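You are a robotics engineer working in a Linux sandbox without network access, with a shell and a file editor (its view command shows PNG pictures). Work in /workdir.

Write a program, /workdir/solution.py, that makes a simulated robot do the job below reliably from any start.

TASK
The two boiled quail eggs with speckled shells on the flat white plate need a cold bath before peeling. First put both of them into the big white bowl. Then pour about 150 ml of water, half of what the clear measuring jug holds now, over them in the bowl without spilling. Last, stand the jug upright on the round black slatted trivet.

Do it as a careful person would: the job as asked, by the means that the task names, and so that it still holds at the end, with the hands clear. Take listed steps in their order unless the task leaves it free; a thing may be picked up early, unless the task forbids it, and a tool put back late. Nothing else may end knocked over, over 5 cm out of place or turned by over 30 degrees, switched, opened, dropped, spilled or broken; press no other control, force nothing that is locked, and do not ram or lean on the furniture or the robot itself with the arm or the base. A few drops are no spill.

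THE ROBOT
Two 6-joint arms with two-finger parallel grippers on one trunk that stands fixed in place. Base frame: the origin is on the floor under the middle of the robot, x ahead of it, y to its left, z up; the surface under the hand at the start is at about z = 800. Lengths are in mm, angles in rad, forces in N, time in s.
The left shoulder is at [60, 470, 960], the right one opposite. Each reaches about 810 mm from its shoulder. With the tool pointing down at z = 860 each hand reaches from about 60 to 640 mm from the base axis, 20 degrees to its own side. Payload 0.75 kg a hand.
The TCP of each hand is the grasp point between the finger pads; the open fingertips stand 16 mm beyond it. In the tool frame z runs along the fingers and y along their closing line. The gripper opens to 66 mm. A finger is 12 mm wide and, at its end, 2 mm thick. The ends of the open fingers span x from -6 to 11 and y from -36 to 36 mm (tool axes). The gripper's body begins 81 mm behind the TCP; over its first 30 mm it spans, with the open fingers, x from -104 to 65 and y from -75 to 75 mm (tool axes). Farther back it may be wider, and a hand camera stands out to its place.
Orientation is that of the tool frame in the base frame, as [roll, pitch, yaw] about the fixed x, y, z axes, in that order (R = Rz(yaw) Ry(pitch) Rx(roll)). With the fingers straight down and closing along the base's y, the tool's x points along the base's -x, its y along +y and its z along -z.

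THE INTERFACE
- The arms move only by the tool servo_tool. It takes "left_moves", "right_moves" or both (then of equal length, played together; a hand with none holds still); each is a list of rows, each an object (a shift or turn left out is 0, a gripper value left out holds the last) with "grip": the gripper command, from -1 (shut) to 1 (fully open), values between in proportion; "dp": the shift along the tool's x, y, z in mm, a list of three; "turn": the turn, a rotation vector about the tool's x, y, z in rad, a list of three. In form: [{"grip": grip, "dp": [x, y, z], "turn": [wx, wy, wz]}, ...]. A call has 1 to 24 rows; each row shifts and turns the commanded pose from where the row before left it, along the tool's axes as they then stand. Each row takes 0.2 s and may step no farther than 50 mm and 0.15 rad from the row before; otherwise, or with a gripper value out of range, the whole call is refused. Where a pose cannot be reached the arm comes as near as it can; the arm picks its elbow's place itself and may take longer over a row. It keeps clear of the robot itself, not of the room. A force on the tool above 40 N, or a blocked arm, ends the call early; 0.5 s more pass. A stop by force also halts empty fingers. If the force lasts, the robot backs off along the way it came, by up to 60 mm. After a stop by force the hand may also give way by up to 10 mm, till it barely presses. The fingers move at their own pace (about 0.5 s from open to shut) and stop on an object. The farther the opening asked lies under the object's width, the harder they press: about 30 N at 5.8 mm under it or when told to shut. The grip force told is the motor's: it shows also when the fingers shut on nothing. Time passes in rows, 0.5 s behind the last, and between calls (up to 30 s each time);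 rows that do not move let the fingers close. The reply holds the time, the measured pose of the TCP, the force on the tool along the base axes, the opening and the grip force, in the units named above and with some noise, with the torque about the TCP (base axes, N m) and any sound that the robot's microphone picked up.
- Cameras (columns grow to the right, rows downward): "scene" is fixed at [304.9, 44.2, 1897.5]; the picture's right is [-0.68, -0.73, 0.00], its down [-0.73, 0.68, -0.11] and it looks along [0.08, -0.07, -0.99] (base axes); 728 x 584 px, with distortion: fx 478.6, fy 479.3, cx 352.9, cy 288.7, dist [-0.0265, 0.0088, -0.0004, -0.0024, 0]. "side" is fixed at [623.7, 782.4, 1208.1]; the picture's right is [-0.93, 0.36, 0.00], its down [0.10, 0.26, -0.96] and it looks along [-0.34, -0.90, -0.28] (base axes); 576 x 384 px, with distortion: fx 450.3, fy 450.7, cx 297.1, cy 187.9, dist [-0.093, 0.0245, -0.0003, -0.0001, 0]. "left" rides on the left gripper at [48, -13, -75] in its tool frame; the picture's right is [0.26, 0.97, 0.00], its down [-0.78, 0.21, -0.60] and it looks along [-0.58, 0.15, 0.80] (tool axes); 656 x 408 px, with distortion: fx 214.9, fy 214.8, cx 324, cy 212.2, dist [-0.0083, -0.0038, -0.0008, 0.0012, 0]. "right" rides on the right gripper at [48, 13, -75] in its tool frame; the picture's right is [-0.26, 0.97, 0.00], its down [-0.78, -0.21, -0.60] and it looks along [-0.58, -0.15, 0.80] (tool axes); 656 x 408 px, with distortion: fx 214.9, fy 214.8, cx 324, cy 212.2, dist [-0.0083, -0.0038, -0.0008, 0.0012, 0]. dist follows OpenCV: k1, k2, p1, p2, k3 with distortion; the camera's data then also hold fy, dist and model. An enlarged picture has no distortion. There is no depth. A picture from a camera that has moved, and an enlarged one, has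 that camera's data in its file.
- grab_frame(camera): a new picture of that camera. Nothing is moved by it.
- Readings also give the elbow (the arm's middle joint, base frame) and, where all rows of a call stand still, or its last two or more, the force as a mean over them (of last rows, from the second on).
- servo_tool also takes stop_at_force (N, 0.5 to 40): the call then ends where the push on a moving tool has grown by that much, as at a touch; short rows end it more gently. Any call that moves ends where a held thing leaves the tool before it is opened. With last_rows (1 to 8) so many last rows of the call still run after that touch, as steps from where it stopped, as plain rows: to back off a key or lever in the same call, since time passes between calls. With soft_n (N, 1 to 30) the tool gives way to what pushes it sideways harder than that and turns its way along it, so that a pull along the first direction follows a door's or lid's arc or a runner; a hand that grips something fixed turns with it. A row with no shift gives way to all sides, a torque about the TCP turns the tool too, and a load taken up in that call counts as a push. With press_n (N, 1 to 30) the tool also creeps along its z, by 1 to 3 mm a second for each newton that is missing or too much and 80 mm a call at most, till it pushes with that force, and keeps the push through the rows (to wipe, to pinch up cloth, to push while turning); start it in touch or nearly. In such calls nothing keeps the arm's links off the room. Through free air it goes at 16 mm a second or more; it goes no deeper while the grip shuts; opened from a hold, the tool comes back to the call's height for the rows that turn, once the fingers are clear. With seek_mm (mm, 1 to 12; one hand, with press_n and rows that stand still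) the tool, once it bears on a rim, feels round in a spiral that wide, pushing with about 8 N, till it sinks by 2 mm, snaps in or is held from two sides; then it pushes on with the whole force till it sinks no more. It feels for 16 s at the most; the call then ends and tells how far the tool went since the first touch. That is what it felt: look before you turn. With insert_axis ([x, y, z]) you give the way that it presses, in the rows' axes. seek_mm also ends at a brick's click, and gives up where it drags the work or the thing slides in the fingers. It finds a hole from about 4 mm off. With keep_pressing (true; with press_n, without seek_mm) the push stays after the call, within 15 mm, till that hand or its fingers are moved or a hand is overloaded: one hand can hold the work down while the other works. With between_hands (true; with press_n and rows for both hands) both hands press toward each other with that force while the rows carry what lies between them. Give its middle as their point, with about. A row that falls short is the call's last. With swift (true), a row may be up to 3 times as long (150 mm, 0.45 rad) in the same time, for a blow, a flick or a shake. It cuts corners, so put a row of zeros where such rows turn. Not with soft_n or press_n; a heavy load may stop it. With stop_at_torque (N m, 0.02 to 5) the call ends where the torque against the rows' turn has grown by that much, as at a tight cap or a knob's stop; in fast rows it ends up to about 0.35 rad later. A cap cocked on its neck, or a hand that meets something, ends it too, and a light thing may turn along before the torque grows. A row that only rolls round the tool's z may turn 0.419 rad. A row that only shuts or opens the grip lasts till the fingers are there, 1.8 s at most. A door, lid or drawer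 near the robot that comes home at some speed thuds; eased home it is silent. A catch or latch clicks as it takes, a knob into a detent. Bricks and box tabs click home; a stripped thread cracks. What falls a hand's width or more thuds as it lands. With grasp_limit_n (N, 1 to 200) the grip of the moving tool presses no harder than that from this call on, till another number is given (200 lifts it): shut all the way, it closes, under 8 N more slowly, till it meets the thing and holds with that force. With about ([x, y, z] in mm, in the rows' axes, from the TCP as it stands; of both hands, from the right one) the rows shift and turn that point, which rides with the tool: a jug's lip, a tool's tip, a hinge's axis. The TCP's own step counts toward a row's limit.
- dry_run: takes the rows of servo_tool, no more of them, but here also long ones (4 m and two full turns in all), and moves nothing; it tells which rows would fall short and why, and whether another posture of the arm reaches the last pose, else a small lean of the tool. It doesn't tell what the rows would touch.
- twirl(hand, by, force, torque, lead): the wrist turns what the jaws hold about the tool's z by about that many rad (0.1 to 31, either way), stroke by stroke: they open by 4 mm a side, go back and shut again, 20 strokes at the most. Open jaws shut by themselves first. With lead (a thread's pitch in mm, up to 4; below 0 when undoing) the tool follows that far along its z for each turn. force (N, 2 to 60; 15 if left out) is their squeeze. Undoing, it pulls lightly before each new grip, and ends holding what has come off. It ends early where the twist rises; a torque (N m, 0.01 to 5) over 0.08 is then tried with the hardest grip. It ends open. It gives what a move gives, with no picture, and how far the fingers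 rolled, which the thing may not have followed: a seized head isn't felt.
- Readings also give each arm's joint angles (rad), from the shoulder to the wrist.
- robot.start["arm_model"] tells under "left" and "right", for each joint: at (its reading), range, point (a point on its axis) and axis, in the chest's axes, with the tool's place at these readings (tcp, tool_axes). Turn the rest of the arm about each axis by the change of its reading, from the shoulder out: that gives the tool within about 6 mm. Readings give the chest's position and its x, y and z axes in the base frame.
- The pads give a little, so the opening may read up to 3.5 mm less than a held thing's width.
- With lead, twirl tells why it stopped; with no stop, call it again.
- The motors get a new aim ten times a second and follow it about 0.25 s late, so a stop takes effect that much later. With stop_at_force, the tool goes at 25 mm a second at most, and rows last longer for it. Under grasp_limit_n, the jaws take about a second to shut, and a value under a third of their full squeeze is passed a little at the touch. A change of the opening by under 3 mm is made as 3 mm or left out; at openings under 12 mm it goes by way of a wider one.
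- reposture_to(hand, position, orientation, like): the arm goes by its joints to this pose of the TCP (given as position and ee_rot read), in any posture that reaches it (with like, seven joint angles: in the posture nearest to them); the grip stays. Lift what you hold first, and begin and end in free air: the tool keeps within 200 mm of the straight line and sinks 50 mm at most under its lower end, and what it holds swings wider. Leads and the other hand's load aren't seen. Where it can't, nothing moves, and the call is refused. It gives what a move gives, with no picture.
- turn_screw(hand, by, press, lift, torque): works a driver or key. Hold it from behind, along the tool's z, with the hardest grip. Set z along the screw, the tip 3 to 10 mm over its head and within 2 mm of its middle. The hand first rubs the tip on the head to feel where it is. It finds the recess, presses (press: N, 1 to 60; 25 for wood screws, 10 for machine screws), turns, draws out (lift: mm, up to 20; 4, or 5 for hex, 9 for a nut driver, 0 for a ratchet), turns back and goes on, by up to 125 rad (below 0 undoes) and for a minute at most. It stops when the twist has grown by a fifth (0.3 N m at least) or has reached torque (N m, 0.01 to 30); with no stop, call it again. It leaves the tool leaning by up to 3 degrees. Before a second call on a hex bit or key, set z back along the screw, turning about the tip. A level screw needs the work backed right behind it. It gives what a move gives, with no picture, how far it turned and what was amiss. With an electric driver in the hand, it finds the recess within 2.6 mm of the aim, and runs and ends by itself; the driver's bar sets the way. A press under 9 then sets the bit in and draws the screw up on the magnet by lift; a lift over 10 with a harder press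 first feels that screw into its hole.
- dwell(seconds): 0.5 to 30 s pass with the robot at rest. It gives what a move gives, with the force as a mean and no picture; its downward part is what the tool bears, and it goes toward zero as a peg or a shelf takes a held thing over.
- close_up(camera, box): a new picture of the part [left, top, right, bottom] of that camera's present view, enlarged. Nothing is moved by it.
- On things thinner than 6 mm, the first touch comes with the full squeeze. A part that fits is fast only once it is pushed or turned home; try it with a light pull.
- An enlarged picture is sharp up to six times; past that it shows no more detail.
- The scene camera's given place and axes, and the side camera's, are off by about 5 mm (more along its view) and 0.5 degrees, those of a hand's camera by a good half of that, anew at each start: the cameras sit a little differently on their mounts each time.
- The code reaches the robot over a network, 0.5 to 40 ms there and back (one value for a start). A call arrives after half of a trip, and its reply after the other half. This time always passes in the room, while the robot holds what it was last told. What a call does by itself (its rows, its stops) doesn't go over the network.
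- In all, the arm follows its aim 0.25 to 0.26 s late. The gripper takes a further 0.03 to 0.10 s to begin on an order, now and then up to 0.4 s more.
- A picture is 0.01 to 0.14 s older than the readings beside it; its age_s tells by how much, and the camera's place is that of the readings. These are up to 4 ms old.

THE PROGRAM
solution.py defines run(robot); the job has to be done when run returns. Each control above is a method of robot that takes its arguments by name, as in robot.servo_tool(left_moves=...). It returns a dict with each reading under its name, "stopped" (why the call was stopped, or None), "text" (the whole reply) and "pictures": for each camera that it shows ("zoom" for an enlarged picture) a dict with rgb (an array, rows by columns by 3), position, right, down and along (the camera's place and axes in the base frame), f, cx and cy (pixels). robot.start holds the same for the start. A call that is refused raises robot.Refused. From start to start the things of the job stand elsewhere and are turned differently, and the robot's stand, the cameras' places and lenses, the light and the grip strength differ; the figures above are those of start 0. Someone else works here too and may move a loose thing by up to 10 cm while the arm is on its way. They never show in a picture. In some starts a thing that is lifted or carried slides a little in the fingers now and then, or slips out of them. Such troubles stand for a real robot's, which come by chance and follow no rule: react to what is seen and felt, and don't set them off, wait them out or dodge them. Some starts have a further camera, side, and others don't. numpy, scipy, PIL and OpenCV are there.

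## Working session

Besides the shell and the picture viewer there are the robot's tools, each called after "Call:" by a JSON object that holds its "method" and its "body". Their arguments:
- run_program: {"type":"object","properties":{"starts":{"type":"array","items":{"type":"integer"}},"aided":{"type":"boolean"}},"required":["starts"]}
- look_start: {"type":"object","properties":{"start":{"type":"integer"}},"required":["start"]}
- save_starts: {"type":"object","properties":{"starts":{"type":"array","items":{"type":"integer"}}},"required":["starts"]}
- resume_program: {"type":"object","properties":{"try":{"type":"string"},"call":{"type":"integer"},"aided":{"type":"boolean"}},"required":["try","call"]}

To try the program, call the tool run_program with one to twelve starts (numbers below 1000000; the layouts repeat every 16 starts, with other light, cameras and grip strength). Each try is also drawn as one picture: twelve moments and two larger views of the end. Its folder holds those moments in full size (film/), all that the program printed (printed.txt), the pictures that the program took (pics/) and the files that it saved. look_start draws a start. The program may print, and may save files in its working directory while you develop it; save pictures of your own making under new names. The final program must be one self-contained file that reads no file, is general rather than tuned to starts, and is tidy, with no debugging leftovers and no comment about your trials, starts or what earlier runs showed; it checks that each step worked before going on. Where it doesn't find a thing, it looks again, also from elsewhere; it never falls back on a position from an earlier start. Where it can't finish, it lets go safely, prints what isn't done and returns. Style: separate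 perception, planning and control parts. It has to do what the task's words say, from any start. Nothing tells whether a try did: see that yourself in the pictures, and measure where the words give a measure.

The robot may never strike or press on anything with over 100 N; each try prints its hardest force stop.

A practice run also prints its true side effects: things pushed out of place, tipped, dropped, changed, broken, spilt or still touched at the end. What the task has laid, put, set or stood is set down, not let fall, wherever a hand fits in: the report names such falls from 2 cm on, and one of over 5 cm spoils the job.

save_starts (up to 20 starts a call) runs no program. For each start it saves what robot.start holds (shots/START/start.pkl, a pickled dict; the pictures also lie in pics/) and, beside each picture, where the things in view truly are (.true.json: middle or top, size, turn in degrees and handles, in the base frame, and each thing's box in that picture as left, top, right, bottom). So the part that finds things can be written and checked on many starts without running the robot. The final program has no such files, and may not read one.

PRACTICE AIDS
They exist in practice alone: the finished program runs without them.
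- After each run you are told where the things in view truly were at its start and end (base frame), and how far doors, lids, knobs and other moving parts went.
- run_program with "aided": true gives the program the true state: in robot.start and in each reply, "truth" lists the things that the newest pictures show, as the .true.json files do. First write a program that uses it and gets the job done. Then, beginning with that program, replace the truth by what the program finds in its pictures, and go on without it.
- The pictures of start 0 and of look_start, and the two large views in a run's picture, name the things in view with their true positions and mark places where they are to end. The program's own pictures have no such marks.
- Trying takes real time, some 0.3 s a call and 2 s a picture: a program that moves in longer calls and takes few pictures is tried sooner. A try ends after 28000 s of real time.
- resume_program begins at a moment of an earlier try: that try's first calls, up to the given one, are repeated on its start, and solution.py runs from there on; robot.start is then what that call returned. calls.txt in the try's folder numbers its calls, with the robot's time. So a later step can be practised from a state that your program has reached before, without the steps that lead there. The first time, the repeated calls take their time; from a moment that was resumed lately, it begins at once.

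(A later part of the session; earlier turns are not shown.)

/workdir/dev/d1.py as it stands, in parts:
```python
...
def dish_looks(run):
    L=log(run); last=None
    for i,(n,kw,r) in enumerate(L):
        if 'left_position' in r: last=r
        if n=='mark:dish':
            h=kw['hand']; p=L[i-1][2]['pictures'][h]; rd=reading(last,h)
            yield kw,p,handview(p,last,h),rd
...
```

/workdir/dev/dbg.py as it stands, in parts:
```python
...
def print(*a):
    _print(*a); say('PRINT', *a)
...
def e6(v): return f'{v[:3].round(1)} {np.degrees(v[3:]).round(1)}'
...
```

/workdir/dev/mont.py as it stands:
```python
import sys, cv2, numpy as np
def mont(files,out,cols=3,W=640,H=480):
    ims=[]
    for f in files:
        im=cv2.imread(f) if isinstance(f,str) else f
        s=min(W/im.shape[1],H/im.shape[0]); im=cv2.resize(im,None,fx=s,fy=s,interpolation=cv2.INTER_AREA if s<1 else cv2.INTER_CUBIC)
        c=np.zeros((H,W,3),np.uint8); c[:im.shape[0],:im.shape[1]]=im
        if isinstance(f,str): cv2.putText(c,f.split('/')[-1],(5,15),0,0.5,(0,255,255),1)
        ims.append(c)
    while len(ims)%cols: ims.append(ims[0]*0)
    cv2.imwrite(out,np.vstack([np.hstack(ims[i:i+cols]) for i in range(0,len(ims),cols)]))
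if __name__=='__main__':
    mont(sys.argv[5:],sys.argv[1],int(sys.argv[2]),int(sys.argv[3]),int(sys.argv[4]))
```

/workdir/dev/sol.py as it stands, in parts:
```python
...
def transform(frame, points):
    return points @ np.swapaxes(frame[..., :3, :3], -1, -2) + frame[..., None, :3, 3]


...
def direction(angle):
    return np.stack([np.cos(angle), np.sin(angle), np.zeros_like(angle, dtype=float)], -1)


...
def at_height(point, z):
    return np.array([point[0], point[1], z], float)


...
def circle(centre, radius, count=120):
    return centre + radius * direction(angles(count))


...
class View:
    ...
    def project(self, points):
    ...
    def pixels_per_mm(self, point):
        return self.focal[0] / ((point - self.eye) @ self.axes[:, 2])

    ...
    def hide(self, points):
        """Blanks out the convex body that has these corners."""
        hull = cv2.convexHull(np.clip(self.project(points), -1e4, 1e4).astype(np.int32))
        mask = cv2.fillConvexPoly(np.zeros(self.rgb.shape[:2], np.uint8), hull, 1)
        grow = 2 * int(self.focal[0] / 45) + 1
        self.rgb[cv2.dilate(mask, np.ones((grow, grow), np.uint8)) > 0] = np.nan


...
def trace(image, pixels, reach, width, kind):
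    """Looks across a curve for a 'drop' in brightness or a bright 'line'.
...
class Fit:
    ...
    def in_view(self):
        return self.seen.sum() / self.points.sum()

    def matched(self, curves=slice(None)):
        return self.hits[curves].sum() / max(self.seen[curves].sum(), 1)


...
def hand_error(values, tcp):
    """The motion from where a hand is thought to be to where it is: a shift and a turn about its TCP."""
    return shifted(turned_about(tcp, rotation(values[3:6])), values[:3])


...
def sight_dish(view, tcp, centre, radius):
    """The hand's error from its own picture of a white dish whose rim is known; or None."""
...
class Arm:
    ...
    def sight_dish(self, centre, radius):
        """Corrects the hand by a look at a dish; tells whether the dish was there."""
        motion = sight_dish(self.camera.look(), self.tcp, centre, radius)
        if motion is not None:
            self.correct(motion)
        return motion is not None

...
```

```bash
cd /workdir/dev; sed -n 1,330p src/40_control.py
```

```text
# ---------------------------------------------------------------------------------------------
# Control
# ---------------------------------------------------------------------------------------------

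class Trouble(Exception):
    """A step did not go as planned; the robot has to look again before it goes on, at most `tries` times."""

    def __init__(self, reason, tries=5):
        super().__init__(reason)
        self.tries = tries


class Camera:
    """Takes pictures and finds the things of the job in them."""

    def __init__(self, robot, name, put_right=lambda view: view):
        self.robot, self.name, self.put_right = robot, name, put_right
        self.view = View(robot.start['pictures'][name])

    def grab(self):
        return View(self.robot.grab_frame(camera=self.name)['pictures'][self.name])

    def look(self):
        self.view = self.put_right(self.grab())
        return self.view

    def zoom(self, centre, radius):
        box = self.view.box_around(circle(centre, radius, 16))
        return self.put_right(View(self.robot.close_up(camera=self.name, box=box)['pictures']['zoom']))

    def trivet(self, last_seen):
        guesses = itertools.chain([] if last_seen is None else [last_seen], trivet_guesses(self.view))
        found = (fit_trivet(self.zoom(guess, 125), guess) for guess in guesses)
        return next((trivet for trivet in found if trivet is not None), None)

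    def jug(self, trivet):
        for guess in jug_guesses(self.view):
            if trivet is not None and span(guess, trivet) < TRIVET_RADIUS:
                guess = level_with(self.view, guess, TRIVET_TOP + JUG_HEIGHT)
            jug = fit_jug(self.zoom(guess, 115), guess)
            if jug is not None:
                return jug
        return None

    def eggs(self, world):
        """The eggs in the bowl, on the plate and, if some are still missing, on the counter nearby."""
        eggs = []
        for dish, floor, radius in ((world.bowl, BOWL_FLOOR, 70), (world.plate, PLATE_FLOOR, 88)):
            if dish is not None:
                middle = at_height(dish, floor + EGG_WIDTH / 2)
                eggs += find_eggs(self.zoom(middle, 110), middle, radius)
        if len(eggs) < EGG_COUNT and world.plate is not None:
            for guess in loose_egg_guesses(self.view, world.plate):
                if gap_to(guess[None], obstacles(world))[0] > -25:
                    eggs += find_eggs(self.zoom(guess, 80), guess, 25)[:1]
        return eggs[:EGG_COUNT]

    def fill_in(self, world, before, with_eggs):
        """Adds to the world what it still lacks and a new picture shows; tells whether it is complete."""
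        view = self.look()
        if world.bowl is None:
            world.bowl = find_white_disc(view, BOWL_RADIUS, BOWL_RIM)
        if world.plate is None:
            world.plate = find_white_disc(view, PLATE_RADIUS, PLATE_RIM)
        if world.trivet is None:
            world.trivet = self.trivet(before.trivet)
        if world.jug is None:
            world.jug = self.jug(world.trivet)
        if not world.cups:
            world.cups = [cup for cup in find_cups(view) if world.jug is None or span(cup, world.jug[:3, 3]) > 80]
        if with_eggs and len(world.eggs) < EGG_COUNT:
            world.eggs += [egg for egg in self.eggs(world)
                           if all(span(egg.centre, known.centre) > 22 for known in world.eggs)]
        return world.is_laid_out() and (not with_eggs or len(world.eggs) >= EGG_COUNT)


class Arm:
    """One arm.

    Goals are true poses; `error` (from the hand's camera) and `lag` (from the readings) turn them into commands.
    `seat` is the camera's pose in the tool frame.
    While the fingers are shut, `taken_at` is the pose at which they took hold; `grasp` is how they hold the jug.
    """

    def __init__(self, robot, hand):
        self.robot, self.hand = robot, hand
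        self.camera = Camera(robot, hand, self.put_right)
        self.note(robot.start)
        self.command = self.reading
        self.seat, self.seat_is_checked = np.linalg.inv(self.reading) @ self.camera.view.frame, False
        self.error, self.lag = np.zeros(6), np.zeros(6)
        self.taken_at, self.grasp, self.stalls = None, None, 0

    def note(self, reply):
        axes = Rotation.from_euler('xyz', reply[self.hand + '_ee_rot']).as_matrix()
        self.reading = pose(reply[self.hand + '_position'], axes)
        self.opening = reply[self.hand + '_grip_width']

    @property
    def pose(self):
        """Where the tool is believed to be."""
        return plus(self.reading, self.error)

    @property
    def tcp(self):
        return self.pose[:3, 3]

    @property
    def jug(self):
        """Where a jug that is held is believed to be."""
        return self.pose @ np.linalg.inv(self.grasp.in_jug(SAG))

    def put_right(self, view):
        """A picture of the hand's camera with the fingers blanked out, and from where the hand is believed to be."""
        view.place(self.pose @ self.seat)
        for side in (-1, 1):
            view.hide(transform(self.pose, finger_points(self.opening, side)[:-4]))
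        return view

    def check_seat(self):
        """Corrects the camera's seat by where it sees the open fingers."""
        view = self.camera.grab()
        view.place(self.seat)
        motion = sight_fingers(view, self.opening)
        if motion is not None:
            self.seat, self.seat_is_checked = motion @ self.seat, True

    def correct(self, motion):
        """Takes over an error that the hand's last picture has shown."""
        self.error = difference(motion @ self.pose, self.reading)
        self.camera.view.place(self.pose @ self.seat)

    def sight_dish(self, centre, radius):
        """Corrects the hand by a look at a dish; tells whether the dish was there."""
        motion = sight_dish(self.camera.look(), self.tcp, centre, radius)
        if motion is not None:
            self.correct(motion)
        return motion is not None

    def send(self, rows, **options):
        reply = self.robot.servo_tool(**{self.hand + '_moves': rows}, **options)
        self.note(reply)
        if reply['stopped'] or 'out of reach' in reply['text']:
            self.command, self.lag = self.reading, np.zeros(6)
            self.stalls += self.holds_handle()
            raise Trouble(f'the {self.hand} arm ' + ('was stopped' if reply['stopped'] else 'has fallen short'))

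    def follow(self, goals, step=40.0, turn=0.13):
        """Moves through the poses, at most `step` and `turn` a row."""
        commands = [self.command]
        for goal in goals:
            commands += line(commands[-1], within_reach(self.hand, plus(plus(goal, -self.error), self.lag)), step, turn)
        moves = [np.linalg.inv(a) @ b for a, b in zip(commands, commands[1:])]
        rows = [{'dp': move[:3, 3].tolist(), 'turn': rotation_vector(move[:3, :3]).tolist()} for move in moves]
        for first in range(0, len(rows), 24):
            self.send(rows[first:first + 24])
        self.command = commands[-1]

    def miss(self, goal):
        return difference(goal, self.pose)

    def take_up(self, goal, gain=0.8):
        """Adds to later commands what the soft joints have left the tool short of the goal."""
        limit = np.array([22, 22, 26, 0.09, 0.09, 0.09])
        self.lag = np.clip(self.lag + gain * self.miss(goal), -limit, limit)

    def reach(self, goal, step=15.0, stages=1, tries=1):
        """Goes straight to the goal in stages, making up for the lag after each, and tries again while it is off."""
        length = np.linalg.norm(goal[:3, 3] - self.tcp)
        for stage in line(self.pose, goal, length / stages + 1e-3, np.inf)[:-1] + tries * [goal]:
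            self.follow([stage], step, 0.07)
            off = np.linalg.norm(self.miss(stage)[:3])
            self.take_up(stage)
            if self.taken_at is None and self.lag[2] < -14:
                raise Trouble(f'something is in the way of the {self.hand} hand')
            if stage is goal and off < 2.5:
                break

    def rise(self, goal, step=20.0):
        """Goes up; the lag then lies the other way than on the way down."""
        self.lag = np.r_[max(self.lag[2], 8.0) * UP, 0, 0, 0]
        self.reach(goal, step)

    def rise_to(self, height):
        if self.tcp[2] < height - 18:
            self.rise(within_reach(self.hand, over(self.pose, height), EASY_REACH))

    def travel(self, goal, world, step=48.0):
        """Takes the hand through free air to a pose, from higher up if there is no way otherwise."""
        for height in (EGG_CARRY_HEIGHT, 1040, 1120):
            self.rise_to(height)
            way = joint_way(self.hand, self.command, goal, hand_points(self.hand, self.opening + 10), obstacles(world))
            if way is not None:
                self.error, self.lag = np.zeros(6), np.zeros(6)
                return self.follow(way, step, 0.145)
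        raise Trouble(f'the {self.hand} arm has no free way')

    def open_to(self, opening):
        self.taken_at = None
        self.send([{'grip': 2 * opening / FULL_OPENING - 1}])

    def close(self, force):
        self.taken_at = self.pose
        self.send([{'grip': -1.0}], grasp_limit_n=force)
        self.wait(0.5)

    def wait(self, seconds):
        self.note(self.robot.dwell(seconds=seconds))

    def holds_egg(self):
        return self.taken_at is not None and self.grasp is None and 18 < self.opening < 38

    def holds_handle(self):
        return self.taken_at is not None and self.grasp is not None and 5 < self.opening < 17


class Job:
    """Looks, takes the next step, and looks again, until all is done."""

    def __init__(self, robot):
        self.arms = {hand: Arm(robot, hand) for hand in SHOULDERS}
        self.overhead = Camera(robot, 'scene')
        self.world = World()
        self.content, self.poured, self.blind_tilt = 2 * PORTION, 0.0, DRY_TILT + 0.26
        self.troubles, self.is_stuck = Counter(), False

    @property
    def wanted(self):
        """Midway between the amount that the task names and half of what the jug was seen to hold."""
        return (PORTION + np.clip(self.content / 2, 0.85 * PORTION, 1.15 * PORTION)) / 2

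    def eggs_are_in(self):
        return self.poured > 0 or sum(map(self.world.in_bowl, self.world.eggs)) >= EGG_COUNT

    def needs_water(self):
        return self.poured < self.wanted - 15

    def jug_is_on_trivet(self):
        world = self.world
        return world.jug is not None and world.trivet is not None and span(world.jug[:3, 3], world.trivet) < 32

    def undone(self):
        steps = {'the eggs are not both in the bowl': self.world.bowl is None or not self.eggs_are_in(),
                 'the water is not poured': self.needs_water(),
                 'the jug is not on the trivet': not self.jug_is_on_trivet()}
        return [step for step, is_open in steps.items() if is_open]

    def do(self):
        """Goes on until all is done, or until the same trouble keeps coming back."""
        for _ in range(16):
            try:
                self.put_back()
                self.survey()
                if not self.undone():
                    break
                if self.eggs_are_in():
                    self.move_jug()
                else:
                    self.move_egg()
            except Trouble as trouble:
                self.note(trouble)
            if self.is_stuck:
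                break
        with suppress(Trouble):
            self.put_back()
            self.park()

    def note(self, trouble):
        print(f'Looking again, because {trouble}.')
        self.troubles[str(trouble)] += 1
        self.is_stuck |= self.troubles[str(trouble)] >= trouble.tries

    @contextmanager
    def attempt(self, arm, frame):
        """Notes it if taking hold at a pose fails, so that the next plan prefers another."""
        try:
            yield
        except Trouble:
            self.world.failures.append((arm.hand, frame))
            raise

    def put_back(self):
        """Returns what a hand still holds to where it was taken."""
        for arm in self.arms.values():
            if arm.holds_egg():
                self.put_egg_back(arm)
            elif arm.holds_handle():
                self.put_jug_back(arm)

    # Looking

    def park(self):
        for arm in self.arms.values():
            if np.linalg.norm(arm.reading[:3, 3] - park_pose(arm.hand)[:3, 3]) > 30:
                arm.travel(park_pose(arm.hand), self.world)
                if not arm.seat_is_checked:
                    arm.check_seat()

    def vantage_points(self, world):
        """The overhead camera, twice, and then each hand's camera from above the counter."""
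        yield from 2 * [self.overhead]
        for arm in self.arms.values():
            arm.open_to(FULL_OPENING)
            for lookout in lookout_poses(arm.hand):
                arm.travel(lookout, world)
                if world.dish_near(arm.tcp):
                    arm.sight_dish(*world.dish_near(arm.tcp))
                yield arm.camera
            self.park()

    def survey(self):
        """Finds everything anew, with the hands out of the way."""
        self.park()
        world = World(failures=self.world.failures)
        for camera in self.vantage_points(world):
            if camera.fill_in(world, self.world, with_eggs=not self.poured):
                break
        self.world = world
        self.park()
        if not world.is_laid_out():
            raise Trouble('not everything could be found', tries=2)
        if self.poured:
            self.measure_water()
        elif self.eggs_are_in():
            self.measure_content()

    def measure_content(self):
        view = self.overhead.zoom(transform(self.world.jug, JUG_HEIGHT * UP)[0], 115)
        self.content = water_in_jug(view, self.world.jug) or self.content
```

```bash
cd /workdir/dev; sed -n 331,620p src/40_control.py
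```

```text
    def measure_water(self):
        water = water_in_bowl(self.overhead.zoom(self.world.bowl, 135), self.world.bowl)
        if water is None:
            raise Trouble('the bowl is not to be seen where it was')
        self.poured = water or self.poured

    def bowl_has_moved(self):
        """Sees from overhead whether the bowl stands elsewhere now, while a hand is busy, and notes where."""
        world = self.world
        bowl = find_white_disc(self.overhead.look(), BOWL_RADIUS, BOWL_RIM, near=world.bowl)
        if bowl is None or span(bowl, world.bowl) < 8:
            return False
        world.eggs = [Egg(egg.centre + world.in_bowl(egg) * (bowl - world.bowl), egg.yaw) for egg in world.eggs]
        world.bowl = bowl
        return True

    def trivet_has_moved(self):
        trivet = fit_trivet(self.overhead.zoom(self.world.trivet, 210), self.world.trivet, 120)
        if trivet is None or span(trivet, self.world.trivet) < 8:
            return False
        self.world.trivet = trivet
        return True

    def follow_up(self):
        return self.bowl_has_moved() | self.trivet_has_moved()

    # The eggs

    def move_egg(self):
        move = plan_egg(self.world)
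        if move is None:
            raise Trouble('no egg that is left can be found and reached')
        arm = self.arms[move.hand]
        with self.attempt(arm, egg_pose(move.egg.centre, move.heading, move.pitch)):
            self.pick_egg(arm, move.egg, move.heading, move.pitch)
        if move.relay is not None:
            return self.put_egg(arm, move.relay)
        for _ in range(3):
            places = egg_place_options(self.world, arm.hand)
            if not places:
                raise Trouble('the bowl is out of reach')
            try:
                return self.put_egg(arm, places[0][1])
            except Trouble as trouble:
                if not arm.holds_egg():
                    raise
                self.note(trouble)
                self.carry_egg(arm, look_from(arm.hand, arm.taken_at, self.world.plate))
                self.bowl_has_moved()

    def egg_seen(self, view, egg, within):
        eggs = [found for found in find_eggs(view, egg.centre, 45) if span(found.centre, egg.centre) < within]
        if not eggs:
            raise Trouble('the egg is no longer where it was')
        return min(eggs, key=lambda found: span(found.centre, egg.centre))

    def pick_egg(self, arm, egg, heading, pitch):
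        centre, radius = self.world.dish_near(egg.centre)
        arm.grasp = None
        arm.open_to(EGG_OPENING)
        arm.travel(look_from(arm.hand, egg_pose(egg.centre, heading, pitch), centre), self.world)
        if not arm.sight_dish(centre, radius):
            raise Trouble('the dish is not under the hand')
        if span(egg.centre, centre) > 80:
            arm.reach(over(egg_pose(egg.centre, heading, pitch), EGG_CARRY_HEIGHT), 30)
            arm.camera.look()
        egg = self.egg_seen(arm.camera.view, egg, 22)
        try:
            arm.reach(shifted(egg_pose(egg.centre, heading, pitch), 42 * UP), stages=2)
            low = egg_pose(self.egg_seen(arm.camera.look(), egg, 15).centre, heading, pitch)
            arm.reach(shifted(low, 24 * UP), 8, tries=2)
            arm.reach(low, 6, stages=2, tries=2)
            arm.close(EGG_SQUEEZE)
        finally:
            arm.rise_to(EGG_CARRY_HEIGHT)
        if not arm.holds_egg():
            raise Trouble('the egg is not in the fingers')

    def carry_egg(self, arm, goal):
        arm.travel(goal, self.world, 25)
        if not arm.holds_egg():
            raise Trouble('the egg has slipped out')

    def put_egg(self, arm, low):
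        """Carries the egg to a dish, makes sure of where that is, and lays the egg in it."""
        centre, radius = self.world.dish_near(low[:3, 3])
        self.carry_egg(arm, look_from(arm.hand, low, centre))
        if not arm.sight_dish(centre, radius):
            raise Trouble('the dish is not under the hand')
        arm.reach(over(low, centre[2] + 45), 15, stages=2)
        if self.bowl_has_moved():
            raise Trouble('the bowl has been moved')
        self.lay_egg(arm, low)

    def put_egg_back(self, arm):
        low = arm.taken_at
        self.carry_egg(arm, look_from(arm.hand, low, self.world.plate))
        arm.sight_dish(*self.world.dish_near(low[:3, 3]))
        self.lay_egg(arm, low)

    def lay_egg(self, arm, low):
        arm.reach(shifted(low, 20 * UP), 12, stages=3)
        arm.reach(shifted(low, 2 * UP), 6, stages=2, tries=2)
        arm.open_to(EGG_RELEASE)
        arm.rise_to(EGG_CARRY_HEIGHT)

    # The jug

    def planner(self):
        """A planner that asks less of the shoulders for each time that an arm has stalled with the jug."""
        strength = SHOULDER_STRENGTH - 0.6 * sum(arm.stalls for arm in self.arms.values())
        return JugPlanner(self.world, self.overhead.view.eye, strength)

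    def move_jug(self):
        """Takes the jug, pours if the plan says so, and stands it down again."""
        leg = self.planner().plan(self.needs_water())[1]
        if leg is None:
            raise Trouble('the jug cannot be reached or brought to its place')
        arm = self.arms[leg.grasp.hand]
        with self.attempt(arm, self.world.jug @ leg.grasp.in_jug()):
            self.take_jug(arm, leg.grasp)
            self.lift_jug(arm)
        for _ in range(4):
            try:
                if leg.heading is not None:
                    self.pour(arm, leg.heading)
                return self.stand_jug(arm, leg)
            except Trouble as trouble:
                if not arm.holds_handle():
                    raise
                self.note(trouble)
                self.hold_upright(arm)
                self.follow_up()
                leg = self.planner().plan_on(arm.grasp, arm.pose, self.needs_water())[1]
                if leg is None:
                    raise Trouble('the jug has to be taken in another way') from trouble

    def see_jug(self, arm, afresh):
        motion = sight_jug(arm.camera.look(), arm.tcp, self.world.jug, level_for(self.content - self.poured), afresh)
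        if motion is None:
            raise Trouble('the jug is not to be seen where it was')
        arm.correct(motion)
        if np.linalg.norm(arm.error[:3]) > 36:
            raise Trouble('the jug has been moved')

    def take_jug(self, arm, grasp):
        """Pinches the handle; fingers that shut too far have only its edge, and go in deeper."""
        above, ready, pinch = grasp.approach(self.world.jug)
        arm.grasp = grasp
        arm.open_to(grasp.OPENING)
        arm.travel(grasp.viewpoint(self.world), self.world)
        self.see_jug(arm, afresh=True)
        arm.reach(above, 25)
        try:
            arm.reach(ready, 20, tries=2)
            self.see_jug(arm, afresh=False)
            arm.reach(pinch, 8, stages=3, tries=2)
            arm.close(200)
            if arm.holds_handle() and arm.opening < HANDLE_THICKNESS - 0.2:
                arm.open_to(grasp.OPENING)
                arm.reach(shifted(pinch, 6 * pinch[:3, 2]), 4, tries=2)
                arm.close(200)
            if not arm.holds_handle():
                raise Trouble('the handle is not in the fingers')
        except Trouble:
            self.let_go(arm, self.world.jug)
            raise

    def lift_jug(self, arm):
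        jug = self.world.jug
        arm.lag = np.array([0, 0, 12.0, 0, 0, 0])
        arm.reach(lifted(arm.grasp, jug, jug[2, 3] + 35), 6)
        if not arm.holds_handle():
            self.let_go(arm, arm.jug)
            raise Trouble('the jug has slipped out')
        self.glide(arm, [arm.pose, lifted(arm.grasp, jug)], 10)

    def let_go(self, arm, jug):
        ready = arm.grasp.approach(jug)[1]
        arm.open_to(arm.grasp.OPENING)
        arm.lag = np.array([0, 0, 6.0, 0, 0, 0])
        arm.reach(ready, 10, stages=2)
        arm.reach(shifted(ready, 50 * UP), 25)

    def hold_upright(self, arm):
        arm.rise(lifted(arm.grasp, pose(arm.jug[:3, 3], rot('z', bearing(arm.jug[:3, 0])))), 12)

    def carry_jug(self, arm, goal):
        self.glide(arm, carry_way(self.world, arm.grasp, arm.pose, goal)[1] or swing(arm.hand, arm.pose, goal), 16)

    def glide(self, arm, way, step):
        """Takes the jug along a way without a jerk."""
        arm.follow(eased(way, step, 0.07))
        arm.take_up(way[-1])
        if not arm.holds_handle():
            raise Trouble('the jug has slipped out')

    def pour(self, arm, heading):
        """Tips the jug by small steps until the bowl shows the wanted amount."""
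        def tipped(start, end):
            tilts = np.linspace(start, end, int(abs(end - start) / 0.05) + 2)[1:]
            return [pouring_pose(self.world.bowl, heading, tilt) @ arm.grasp.in_jug(SAG) for tilt in tilts]

        self.carry_jug(arm, tipped(0, 0)[-1])
        self.measure_water()
        self.see_held_jug(arm)
        tilt, first = 0.0, DRY_TILT + self.poured / POURED_PER_RAD
        try:
            for goal in np.linspace(0, first, 4)[1:]:
                way, tilt = tipped(tilt, goal), goal
                arm.follow(way)
                arm.take_up(way[-1])
            for _ in range(60):
                before = self.poured
                self.measure_water()
                missing, rise = self.wanted - self.poured, self.poured - before
                if missing < 4:
                    break
                if tilt > (STEEPEST_TILT if self.poured else self.blind_tilt):
                    self.blind_tilt = min(tilt + 0.05, STEEPEST_TILT)
                    raise Trouble('the bowl is not seen to fill')
                if missing > 3 * rise:
                    step = np.clip(0.3 * missing / POURED_PER_RAD, 0.008, 0.025)
                    way, tilt = tipped(tilt, tilt + step), tilt + step
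                    arm.follow(way)
                arm.wait(1.8)
        finally:
            arm.lag[2] += 6
            arm.follow(tipped(tilt, 0))
        arm.take_up(tipped(0, 0)[-1])
        self.measure_water()
        if self.needs_water():
            raise Trouble('there is too little water in the bowl')

    def see_held_jug(self, arm):
        """Corrects the hand by where the overhead camera sees the rim of the jug in it."""
        rim = transform(arm.jug, JUG_HEIGHT * UP)[0]
        clearness, seen = find_rim(self.overhead.zoom(rim, 115), rim, 40)
        if clearness > 0.25:
            arm.error[:3] += seen - rim

    def stand_jug(self, arm, leg):
        """Carries the jug to its rest, makes sure that nothing has been moved there, and sets it down."""
        rest = leg.rest
        if self.follow_up():
            raise Trouble('something has been moved')
        self.carry_jug(arm, lifted(arm.grasp, rest, leg.height))
        arm.reach(lifted(arm.grasp, rest, rest[2, 3] + 45), 12, stages=2)
        if self.follow_up():
            raise Trouble('something has been moved')
        self.see_held_jug(arm)
        self.lower_jug(arm, rest)

    def put_jug_back(self, arm):
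        if span(arm.tcp, arm.taken_at[:3, 3]) > 30:
            self.hold_upright(arm)
            self.carry_jug(arm, lifted(arm.grasp, self.world.jug))
        self.lower_jug(arm, self.world.jug)

    def lower_jug(self, arm, rest):
        """Lowers the jug by small steps until the hand no longer follows, and lets go."""
        def gap():
            return arm.jug[2, 3] - rest[2, 3]

        sinking_lag = np.clip(arm.lag[2], -6.0, 0.0)
        if gap() > 32:
            arm.reach(lifted(arm.grasp, rest, rest[2, 3] + 32), 8, tries=3)
        arm.lag[2] = sinking_lag
        for height in np.arange(min(gap(), 32) - 4, -44, -4):
            goal = lifted(arm.grasp, rest, rest[2, 3] + height)
            arm.follow([goal], 2)
            if arm.miss(goal)[2] < -8 - max(0.0, gap() - 10):
                self.world.jug = rest
                return self.let_go(arm, arm.jug)
        raise Trouble('the jug has found nothing to stand on')


def run(robot):
    job = Job(robot)
    job.do()
    if job.undone():
        print(f'Not done: {"; ".join(job.undone())}.')
    else:
        print(f'Done, with about {job.poured:.0f} of {job.content:.0f} ml in the bowl.')
```

```bash
cd /workdir/dev; cat d1.py; cat h1.py; cat v.py; ls ../ | head -30; ls ../tries 2>/dev/null | tail -15
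```

```text
from v import *
import sys
def dish_looks(run):
    L=log(run); last=None
    for i,(n,kw,r) in enumerate(L):
        if 'left_position' in r: last=r
        if n=='mark:dish':
            h=kw['hand']; p=L[i-1][2]['pictures'][h]; rd=reading(last,h)
            yield kw,p,handview(p,last,h),rd
if __name__=='__main__':
  orig=S.fit_curves; fits=[]
  def fc(*a,**k): f=orig(*a,**k); fits.append(f); return f
  S.fit_curves=fc
  for run in sys.argv[1:]:
    o=[]
    for kw,p,v,rd in dish_looks(run):
        r=S.sight_dish(v,rd[:3,3],kw['centre'],kw['radius']); f=max(fits,key=lambda f:f.hits.sum()); fits.clear()
        o.append(f"{'B' if kw['radius']>110 else 'p'}{'' if kw['ok'] else '!'} {f.in_view():.2f}/{f.matched():.2f}")
    print(run,'  '.join(o))
from v import *
import sys,re
def helds(run):
    L=log(run)
    for i,(n,kw,r) in enumerate(L):
        if n=='mark:held': yield kw['jug'],L[i+1][2]['pictures']['zoom']
if __name__=='__main__':
  for run in sys.argv[1:]:
    o=[]
    for jug,p in helds(run):
        rim=S.transform(jug,S.JUG_HEIGHT*S.UP)[0]; c,seen=S.find_rim(S.View(p),rim,40); o.append(f'{c:.2f} {(seen-rim)[:2].round()}')
    tr=open(f'/workdir/runs/{run}/trace.txt').read()
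    W=[kw['world'] for n,kw,r in log(run) if n=='mark:survey'][-1]
    print(run,' | '.join(o),' final off',S.span(W['jug'][:3,3],W['trivet']).round())
from rp import *
import sys
"v.py run cols W H n1 n2 ... : pictures by call number"
def calls(L): return [x for x in L if not x[0].startswith('mark')]
if __name__=='__main__':
    ims=[]
    cols,W,Hh=map(int,sys.argv[1:4])
    for a in sys.argv[4:]:
        if not a.isdigit(): C=calls(log(a)); run=a; continue
        p=list(C[int(a)][2]['pictures'].values())[0]; im=np.ascontiguousarray(p['rgb'][...,::-1]); cv2.putText(im,f'{run} {a}',(5,20),0,.6,(0,255,255),1); ims.append(im)
    mont(ims,'m.png',cols,W,Hh)
dev
pics
runs
shots
solution.py
start0
```

```bash
cd /workdir/dev; cat rp.py; ls ../runs | tail -40; cat ../runs/034_start221/printed.txt; python d1.py 034_start221
```

```text
from tw import *
import cv2
from mont import mont
from scipy.spatial.transform import Rotation
np.set_printoptions(precision=2,suppress=True,linewidth=200)
def log(d): return pickle.load(open(f'/workdir/runs/{d}/log.pkl','rb'))
def frames(L):
    "yields (index, camera, picture, last readings, last mark)"
    last=None; mark=None
    for i,(n,kw,r) in enumerate(L):
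        if n.startswith('mark'): mark=(n[5:],kw)
        if 'left_position' in r: last=r
        if n in('grab_frame','close_up'): yield i,n,kw['camera'],list(r['pictures'].values())[0],last,mark
def reading(r,h): return S.pose(r[h+'_position'],Rotation.from_euler('xyz',r[h+'_ee_rot']).as_matrix())
S.View.move=lambda v,m: v.place(m@v.frame)
def handview(p,r,h):
    v=S.View(p)
    for s in (-1,1): v.hide(S.transform(reading(r,h),S.finger_points(r[h+'_grip_width'],s)[:-4]))
    return v
def bgr(v,p=None,g=1):
    im=np.nan_to_num(v.rgb,nan=-1); 
    if p is not None: im=np.where(im<0,p['rgb']*.7+np.array([0,0,50]),im)
    return np.clip(255*(np.maximum(im[...,::-1],0)/255)**g,0,255).astype(np.uint8).copy()
def dots(im,v,P,c=(0,0,255),r=1):
    for q in v.project(P):
        if np.isfinite(q).all() and abs(q).max()<1e4: cv2.circle(im,tuple(q.round().astype(int)),r,c,-1)
def e6(v): return f'{v[:3].round(1)} {np.degrees(v[3:]).round(1)}'
029_start42
029_start44
029_start5
029_start56
029_start57
029_start63
030_start34
030_start37
030_start42
030_start44
030_start55
030_start56
030_start57
030_start63
031_start100
031_start101
031_start102
031_start103
031_start104
031_start105
031_start106
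031_start107
031_start108
031_start109
031_start110
031_start111
032_start105
033_start105
034_start208
034_start209
034_start210
034_start211
034_start213
034_start216
034_start218
034_start221
034_start224
034_start225
034_start226
034_start227
Looking again, because the dish is not under the hand.
Looking again, because the dish is not under the hand.
Looking again, because the dish is not under the hand.
Looking again, because the dish is not under the hand.
Looking again, because the dish is not under the hand.
Looking again, because the dish is not under the hand.
Not done: the eggs are not both in the bowl; the water is not poured; the jug is not on the trivet.
034_start221 p 0.61/0.83  B 0.43/0.84  p 0.48/1.00  B! 0.38/0.58  B! 0.39/0.59  B! 0.38/0.61  p 0.49/1.00  p 0.47/1.00  B! 0.38/0.63  B! 0.38/0.63  B! 0.38/0.63  p 0.48/1.00
```

```bash
cd /workdir/dev; cat > d2.py <<'E'
from d1 import *
# draws the fitted rim on the hand's picture, green where it lies on an edge
ims=[]
orig=S.fit_curves; fits=[]
def fc(*a,**k): f=orig(*a,**k); fits.append(f); return f
S.fit_curves=fc
for a in sys.argv[1:]:
    run,ks=a.split(':'); ks=[int(k) for k in ks.split(',')]
    for k,(kw,p,v,rd) in enumerate(dish_looks(run)):
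        if k not in ks: continue
        S.sight_dish(v,rd[:3,3],kw['centre'],kw['radius']); f=max(fits,key=lambda f:f.hits.sum()); fits.clear()
        rim=S.transform(np.linalg.inv(S.hand_error(f.values,rd[:3,3])),S.circle(kw['centre'],kw['radius'],180))
        px=v.project(rim); sc=v.pixels_per_mm(rim.mean(0))
        found,n,st=S.trace(v.tone,px,3*sc,max(sc,0.8),'drop')
        im=bgr(v,p)
        for q,s in zip(px,st):
            if np.isfinite(s): cv2.circle(im,tuple(q.round().astype(int)),2,(0,255,0) if s>.25 else (0,255,255) if s>.1 else (255,128,0) if s>.04 else (0,0,255),-1)
        cv2.putText(im,f'{run} {k} {f.in_view():.2f} {f.matched():.2f} {e6(f.values)}',(5,20),0,.5,(0,255,255),1)
        ims.append(im); print(run,k,rd[:3,3].round(),rd[:3,2].round(2),kw['centre'].round())
mont(ims,'m.png',2,656,408)
E
python d2.py 034_start221:1,3,8,0
```

```text
034_start221 0 [379. 392. 955.] [ 0.   -0.01 -1.  ] [381. 409. 818.]
034_start221 1 [ 357.  142. 1014.] [ 0.  0. -1.] [372. 157. 898.]
034_start221 3 [ 397.  157. 1012.] [ 0.    0.01 -1.  ] [372. 157. 898.]
034_start221 8 [ 396.  157. 1013.] [-0.  0. -1.] [372. 157. 898.]
```

View /workdir/dev/m.png

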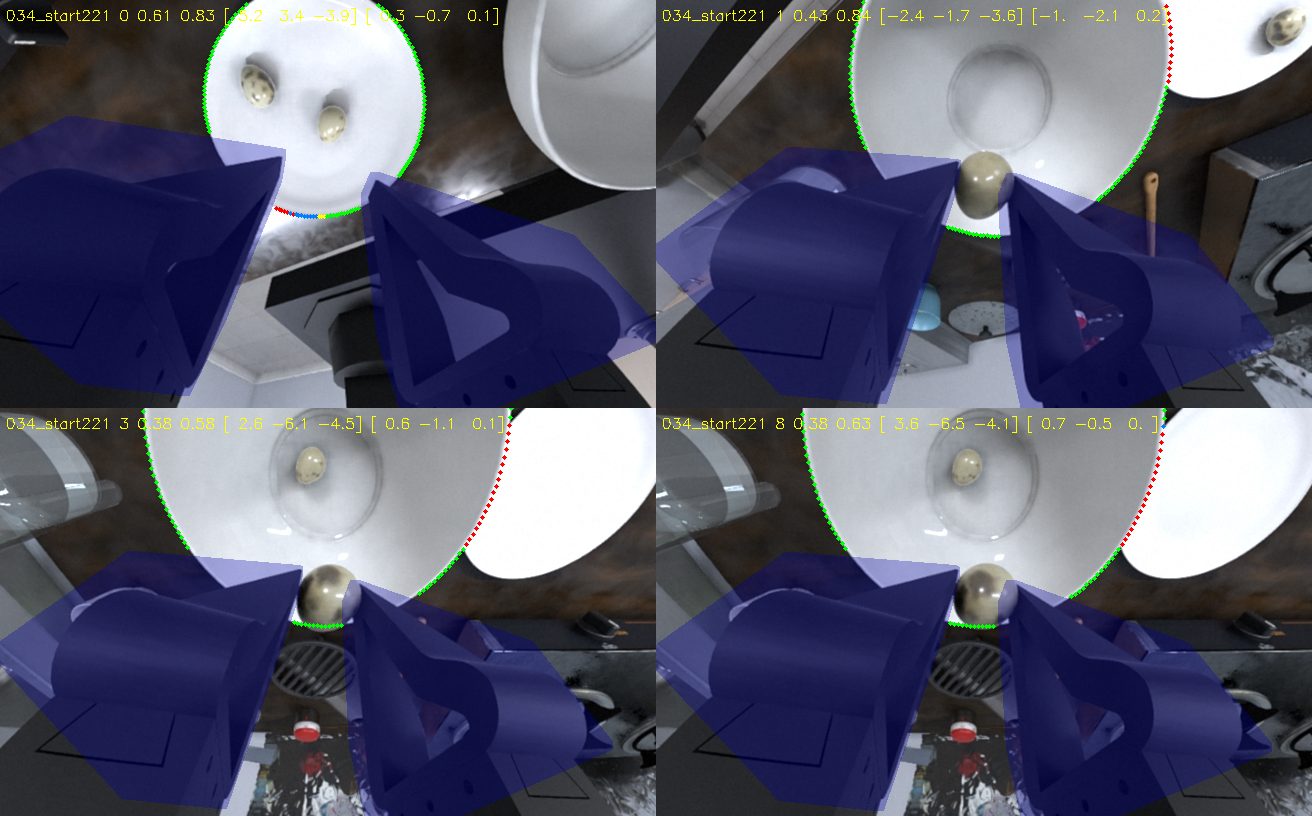

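```bash
cd /workdir/dev; cat dbg.py; cat > d3.py <<'E'
from d1 import *
import glob,os,copy
orig=S.fit_curves; fits=[]
def fc(*a,**k): f=orig(*a,**k); fits.append(f); return f
S.fit_curves=fc
rng=np.random.default_rng(0)
def best(v,rd,c,r):
    S.sight_dish(v,rd[:3,3],c,r)
    ok=[f for f in fits if np.linalg.norm(f.values[:3])<38 and np.linalg.norm(f.values[3:])<0.14]; fits.clear()
    return max(ok,key=lambda f:f.hits.sum(),default=None)
rows=[]
for d in sorted(glob.glob('/workdir/runs/03[14]_*')):
    run=os.path.basename(d)
    L=log(run); W=[kw['world'] for n,kw,r in L if n=='mark:survey'][0]
    o=[]
    for kw,p,v,rd in dish_looks(run):
        bowl=kw['radius']>110
        other=S.circle(W['plate'],S.PLATE_RADIUS,24) if bowl else np.vstack([S.circle(W['bowl'],S.BOWL_RADIUS,24),S.circle(S.at_height(W['bowl'],800),60,12)])
        f0=best(v,rd,kw['centre'],kw['radius'])
        v2=copy.deepcopy(v); v2.hide(other)
        f1=best(v2,rd,kw['centre'],kw['radius'])
        sh=rng.uniform(50,100)*S.direction(np.array(rng.uniform(-3.14,3.14)))
        f2=best(v2,rd,kw['centre']+sh,kw['radius'])
        o.append(f"{'B' if bowl else 'p'} {f0.in_view():.2f}/{f0.matched():.2f}>{f1.in_view():.2f}/{f1.matched():.2f} d{np.linalg.norm((f1.values-f0.values)[:3]):.0f} [{'-' if f2 is None else f'{np.linalg.norm(sh):.0f}:{f2.in_view():.2f}/{f2.matched():.2f}'}]")
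    print(run,'  '.join(o),flush=True)
E
time python d3.py
```

```text
import pickle, traceback, time as _time
np.set_printoptions(precision=2, suppress=True, linewidth=200)
LOG = []; LINES = []
_print = print
def say(*a):
    LINES.append(f'[{sum(not n.startswith("mark") for n, _, _ in LOG) - 1}] ' + ' '.join(str(x) for x in a))
def print(*a):
    _print(*a); say('PRINT', *a)
class Spy:
    def __init__(s, robot):
        s._r = robot; s.start = robot.start; s.Refused = robot.Refused; s.n = 0
        LOG.append(('start', {}, robot.start))
    def __getattr__(s, name):
        f = getattr(s._r, name)
        def call(**kw):
            r = f(**kw); s.n += 1
            LOG.append((name, kw, r))
            if r.get('stopped'): say('   STOP', r['stopped'])
            for l in r.get('text', '').split('\n'):
                if any(k in l for k in ('short', 'sound', 'out of reach')): say('   TEXT', l[:200])
            return r
        return call
def plain(v):
    if hasattr(v, '__dataclass_fields__'): return {a: plain(b) for a, b in vars(v).items()}
    if isinstance(v, list): return [plain(x) for x in v]
    return v
def mark(tag, **kw): LOG.append(('mark:' + tag, {k: plain(v) for k, v in kw.items()}, {}))
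def dump():
    pickle.dump(LOG, open('log.pkl', 'wb')); open('trace.txt', 'w').write('\n'.join(LINES) + '\n')
def true(name):
    return [t for t in LOG[[i for i, x in enumerate(LOG) if not x[0].startswith('mark')][-1]][2].get('truth', []) if name in t['name']]
def traced(cls, name, after=None, before=None):
    f = getattr(cls, name)
    def g(self, *a, **k):
        if before: before(self, *a, **k)
        r = f(self, *a, **k)
        if after: after(self, r, *a, **k)
        return r
    setattr(cls, name, g)
def e6(v): return f'{v[:3].round(1)} {np.degrees(v[3:]).round(1)}'
def legs(found):
    c, l = found
    if l is None: return 'NONE'
    return f'{c:.2f} {l.grasp} pour {None if l.heading is None else round(np.degrees(l.heading))} rest {l.rest[:3, 3].round()} {np.degrees(bearing(l.rest[:3, 0])):.0f} h {l.height}'
def jugs(arm):
    t = true('jug'); g = getattr(arm, 'grasp', None)
    if not t or g is None or not arm.holds_handle(): return ''
    j = arm.pose @ np.linalg.inv(g.in_jug(SAG)); t = t[0]
    return f'| jug off {(np.array(t["centre"]) - transform(j, np.array([-15, 0, 72.]))[0]).round()} tilt true {t.get("tilt")} bel {np.degrees(np.arccos(j[2, 2])):.1f} dyaw {np.degrees(wrap(np.radians(t["yaw"]) + np.pi - bearing(j[:3, 0]))):.0f}'
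traced(Arm, 'correct', lambda s, r, *a: say('  error', s.hand, e6(s.error), 'at', s.tcp.round()))
traced(Arm, 'reach', lambda s, r, goal, *a, **k: say('  reach', goal[:3, 3].round(), 'miss', e6(s.miss(goal)), 'lag', s.lag[:3].round(), 'w', s.opening))
traced(Arm, 'check_seat', lambda s, r: say('  seat', s.hand, s.seat_is_checked, (s.seat[:3, 3]-(48.3, 12.7*(1 if s.hand=='right' else -1), -74.6)).round(1)))
traced(Arm, 'close', lambda s, r, *a: say('  closed', s.opening))
traced(Arm, 'sight_dish', lambda s, r, c, rad: mark('dish', centre=c, radius=rad, ok=r, hand=s.hand))
traced(Job, 'egg_seen', lambda s, r, view, egg, within: say('  egg shift', (r.centre-egg.centre).round(1), round(np.degrees(wrap(2*(r.yaw-egg.yaw))/2))))
traced(Job, 'survey', lambda s, r: (mark('survey', world=s.world), say('SURVEY bowl', s.world.bowl.round(), 'plate', s.world.plate.round(), 'trivet', s.world.trivet.round(), 'jug', s.world.jug[:3, 3].round(), round(np.degrees(bearing(s.world.jug[:3, 0]))), 'eggs', [e.centre[:2].round() for e in s.world.eggs], 'cups', len(s.world.cups))))
traced(Job, 'pick_egg', before=lambda s, arm, egg, h, p: say('PICK', arm.hand, egg.centre.round(), round(h, 2), p))
traced(Job, 'see_jug', lambda s, r, arm, afresh: say('  content', round(s.content)), lambda s, arm, afresh: mark('jug', world=s.world, afresh=afresh, error=arm.error, hand=arm.hand))
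traced(Job, 'measure_water', lambda s, r: say('  water', round(s.poured), *[jugs(a) for a in s.arms.values()]), lambda s: mark('water', bowl=s.world.bowl))
traced(Job, 'bowl_has_moved', lambda s, r: say('  bowl moved', r))
traced(Job, 'follow_up', lambda s, r: say('  follow_up', r, *[jugs(a) for a in s.arms.values()]), lambda s: mark('follow', world=s.world))
traced(Job, 'let_go', before=lambda s, arm, j: say('  let go at', j[:3, 3].round(), 'lag', arm.lag[:3].round(), jugs(arm)))
traced(Job, 'see_held_jug', lambda s, r, arm: say('  held', e6(arm.error), jugs(arm)), lambda s, arm: (say('  before', e6(arm.error)), mark('held', jug=arm.jug)))
traced(JugPlanner, 'plan', lambda s, r, *a: say('PLAN', legs(r)))
traced(JugPlanner, 'plan_on', lambda s, r, *a: say('PLAN ON', legs(r)))
_run = run
def run(robot):
    try: _run(Spy(robot))
    except Exception:
        traceback.print_exc(); say(traceback.format_exc())
    dump()
031_start100 p 0.56/1.00>0.56/1.00 d0 [-]  B 0.47/0.95>0.47/0.95 d0 [-]  p 0.51/0.98>0.51/0.98 d0 [-]  B 0.56/0.91>0.48/1.00 d0 [-]
031_start101 p 0.58/0.76>0.58/0.76 d0 [77:0.59/0.13]  B 0.40/0.86>0.36/0.98 d4 [-]  p 0.77/0.90>0.77/0.90 d0 [93:0.64/0.13]  B 0.46/0.76>0.34/0.98 d0 [-]
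031_start102 p 0.63/1.00>0.63/1.00 d0 [93:0.89/0.04]  B 0.36/0.82>0.35/0.81 d1 [-]  p 0.54/0.94>0.54/0.94 d0 [-]  B 0.39/1.00>0.38/1.00 d1 [-]
031_start103 p 0.61/0.93>0.61/0.93 d0 [81:0.54/0.02]  B 0.48/0.99>0.48/0.99 d0 [-]  p 0.71/1.00>0.71/1.00 d0 [-]  B 0.56/0.92>0.51/1.00 d0 [-]
031_start104 p 0.59/1.00>0.59/1.00 d0 [-]  B 0.39/1.00>0.39/1.00 d0 [-]  p 0.68/1.00>0.68/1.00 d0 [-]  p 0.48/0.82>0.48/0.82 d0 [97:0.33/0.07]  p 0.62/1.00>0.62/1.00 d0 [-]  B 0.36/0.75>0.28/0.96 d2 [-]
031_start105 p 0.59/1.00>0.59/1.00 d0 [-]  B 0.44/0.79>0.37/0.94 d0 [61:0.40/0.57]  p 0.43/1.00>0.43/1.00 d0 [-]  B 0.39/0.84>0.39/0.84 d0 [-]
031_start106 p 0.56/1.00>0.56/1.00 d0 [-]  B 0.37/0.84>0.37/0.83 d0 [-]  p 0.51/1.00>0.51/1.00 d0 [73:0.51/0.00]  B 0.37/0.76>0.31/0.89 d4 [-]
031_start107 p 0.54/1.00>0.54/1.00 d0 [70:0.83/0.03]  B 0.44/0.86>0.44/0.86 d0 [-]  p 0.54/0.96>0.54/0.96 d0 [-]  B 0.38/0.94>0.38/0.94 d0 [60:0.38/0.94]
031_start108 p 0.47/1.00>0.47/1.00 d0 [-]  B 0.41/0.86>0.34/0.98 d2 [-]  p 0.58/1.00>0.58/1.00 d0 [-]  B 0.37/0.85>0.37/0.85 d0 [-]
031_start109 p 0.58/0.80>0.58/0.80 d0 [-]  B 0.42/0.82>0.34/1.00 d0 [-]  p 0.69/0.86>0.69/0.86 d0 [88:0.59/0.03]  B 0.38/0.71>0.26/1.00 d3 [-]
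031_start110 p 0.52/0.96>0.52/0.96 d0 [-]  B 0.52/0.88>0.52/0.88 d0 [-]  p 0.57/1.00>0.57/1.00 d0 [-]  B 0.57/0.92>0.51/1.00 d0 [-]
031_start111 p 0.71/0.95>0.71/0.95 d0 [51:0.71/0.95]  B 0.40/0.89>0.40/0.89 d0 [-]  p 0.71/1.00>0.71/1.00 d0 [-]  B 0.42/0.84>0.34/1.00 d0 [-]
034_start208 p 0.57/0.89>0.57/0.89 d0 [-]  B 0.52/0.84>0.52/0.84 d0 [-]  p 0.62/0.86>0.62/0.86 d0 [-]  B 0.44/1.00>0.38/0.91 d0 [-]
034_start209 p 0.71/0.80>0.71/0.80 d0 [-]  B 0.38/0.84>0.32/1.00 d2 [-]  p 0.60/1.00>0.60/1.00 d0 [-]  B 0.41/0.80>0.33/1.00 d1 [-]
034_start210 p 0.64/1.00>0.64/1.00 d0 [-]  B 0.37/0.84>0.36/0.71 d21 [92:0.31/0.07]  p 0.58/1.00>0.58/1.00 d0 [-]  B 0.44/0.90>0.38/1.00 d1 [-]
034_start211 p 0.59/1.00>0.59/1.00 d0 [-]  B 0.44/0.91>0.44/0.91 d0 [94:0.29/0.25]  p 0.49/1.00>0.49/1.00 d0 [-]  B 0.48/0.85>0.37/1.00 d0 [-]
034_start213 p 0.58/0.76>0.58/0.76 d0 [90:0.38/0.03]  B 0.44/0.81>0.36/0.98 d1 [-]  p 0.78/0.89>0.78/0.89 d0 [-]  B 0.40/0.71>0.28/1.00 d6 [-]
034_start216 p 0.57/1.00>0.57/1.00 d0 [-]  B 0.37/0.85>0.37/0.85 d0 [-]  p 0.57/0.86>0.57/0.86 d0 [-]  p 0.47/0.89>0.47/0.89 d0 [-]  p 0.71/1.00>0.71/1.00 d0 [-]  B 0.36/0.71>0.30/0.85 d12 [-]
034_start218 p 0.56/1.00>0.56/1.00 d0 [-]  B 0.40/1.00>0.40/1.00 d0 [-]  p 0.59/1.00>0.59/1.00 d0 [-]  B 0.34/0.81>0.34/0.81 d0 [-]
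034_start221 p 0.61/0.83>0.61/0.83 d0 [-]  B 0.43/0.84>0.35/1.00 d1 [-]  p 0.48/1.00>0.48/1.00 d0 [89:0.47/0.04]  B 0.38/0.58>0.25/0.80 d5 [-]  B 0.39/0.59>0.27/0.79 d6 [94:0.52/0.09]  B 0.38/0.61>0.25/0.84 d7 [-]  p 0.49/1.00>0.49/1.00 d0 [-]  p 0.47/1.00>0.47/1.00 d0 [-]  B 0.38/0.63>0.25/0.89 d6 [-]  B 0.38/0.63>0.27/0.83 d9 [-]  B 0.38/0.63>0.26/0.85 d5 [93:0.33/0.15]  p 0.48/1.00>0.48/1.00 d0 [-]
034_start224 p 0.56/0.95>0.56/0.95 d0 [-]  B 0.50/0.87>0.50/0.87 d0 [-]  p 0.60/0.81>0.60/0.81 d0 [-]  B 0.53/1.00>0.50/1.00 d0 [-]
034_start225 p 0.71/0.78>0.71/0.78 d0 [-]  B 0.44/0.78>0.35/0.97 d1 [99:0.48/0.05]  p 0.58/1.00>0.58/1.00 d0 [-]  B 0.44/0.90>0.43/0.94 d0 [-]
034_start226 p 0.63/1.00>0.63/1.00 d0 [-]  B 0.37/0.80>0.36/0.82 d4 [84:0.46/0.06]  p 0.61/1.00>0.61/1.00 d0 [-]  B 0.37/0.71>0.31/0.84 d2 [-]
034_start227 p 0.60/1.00>0.60/1.00 d0 [-]  B 0.51/0.89>0.51/0.89 d0 [-]  p 0.47/1.00>0.47/1.00 d0 [-]  B 0.46/0.87>0.35/1.00 d0 [54:0.52/0.24]
real	1m22.531s
user	1m16.718s
sys	0m3.876s
```

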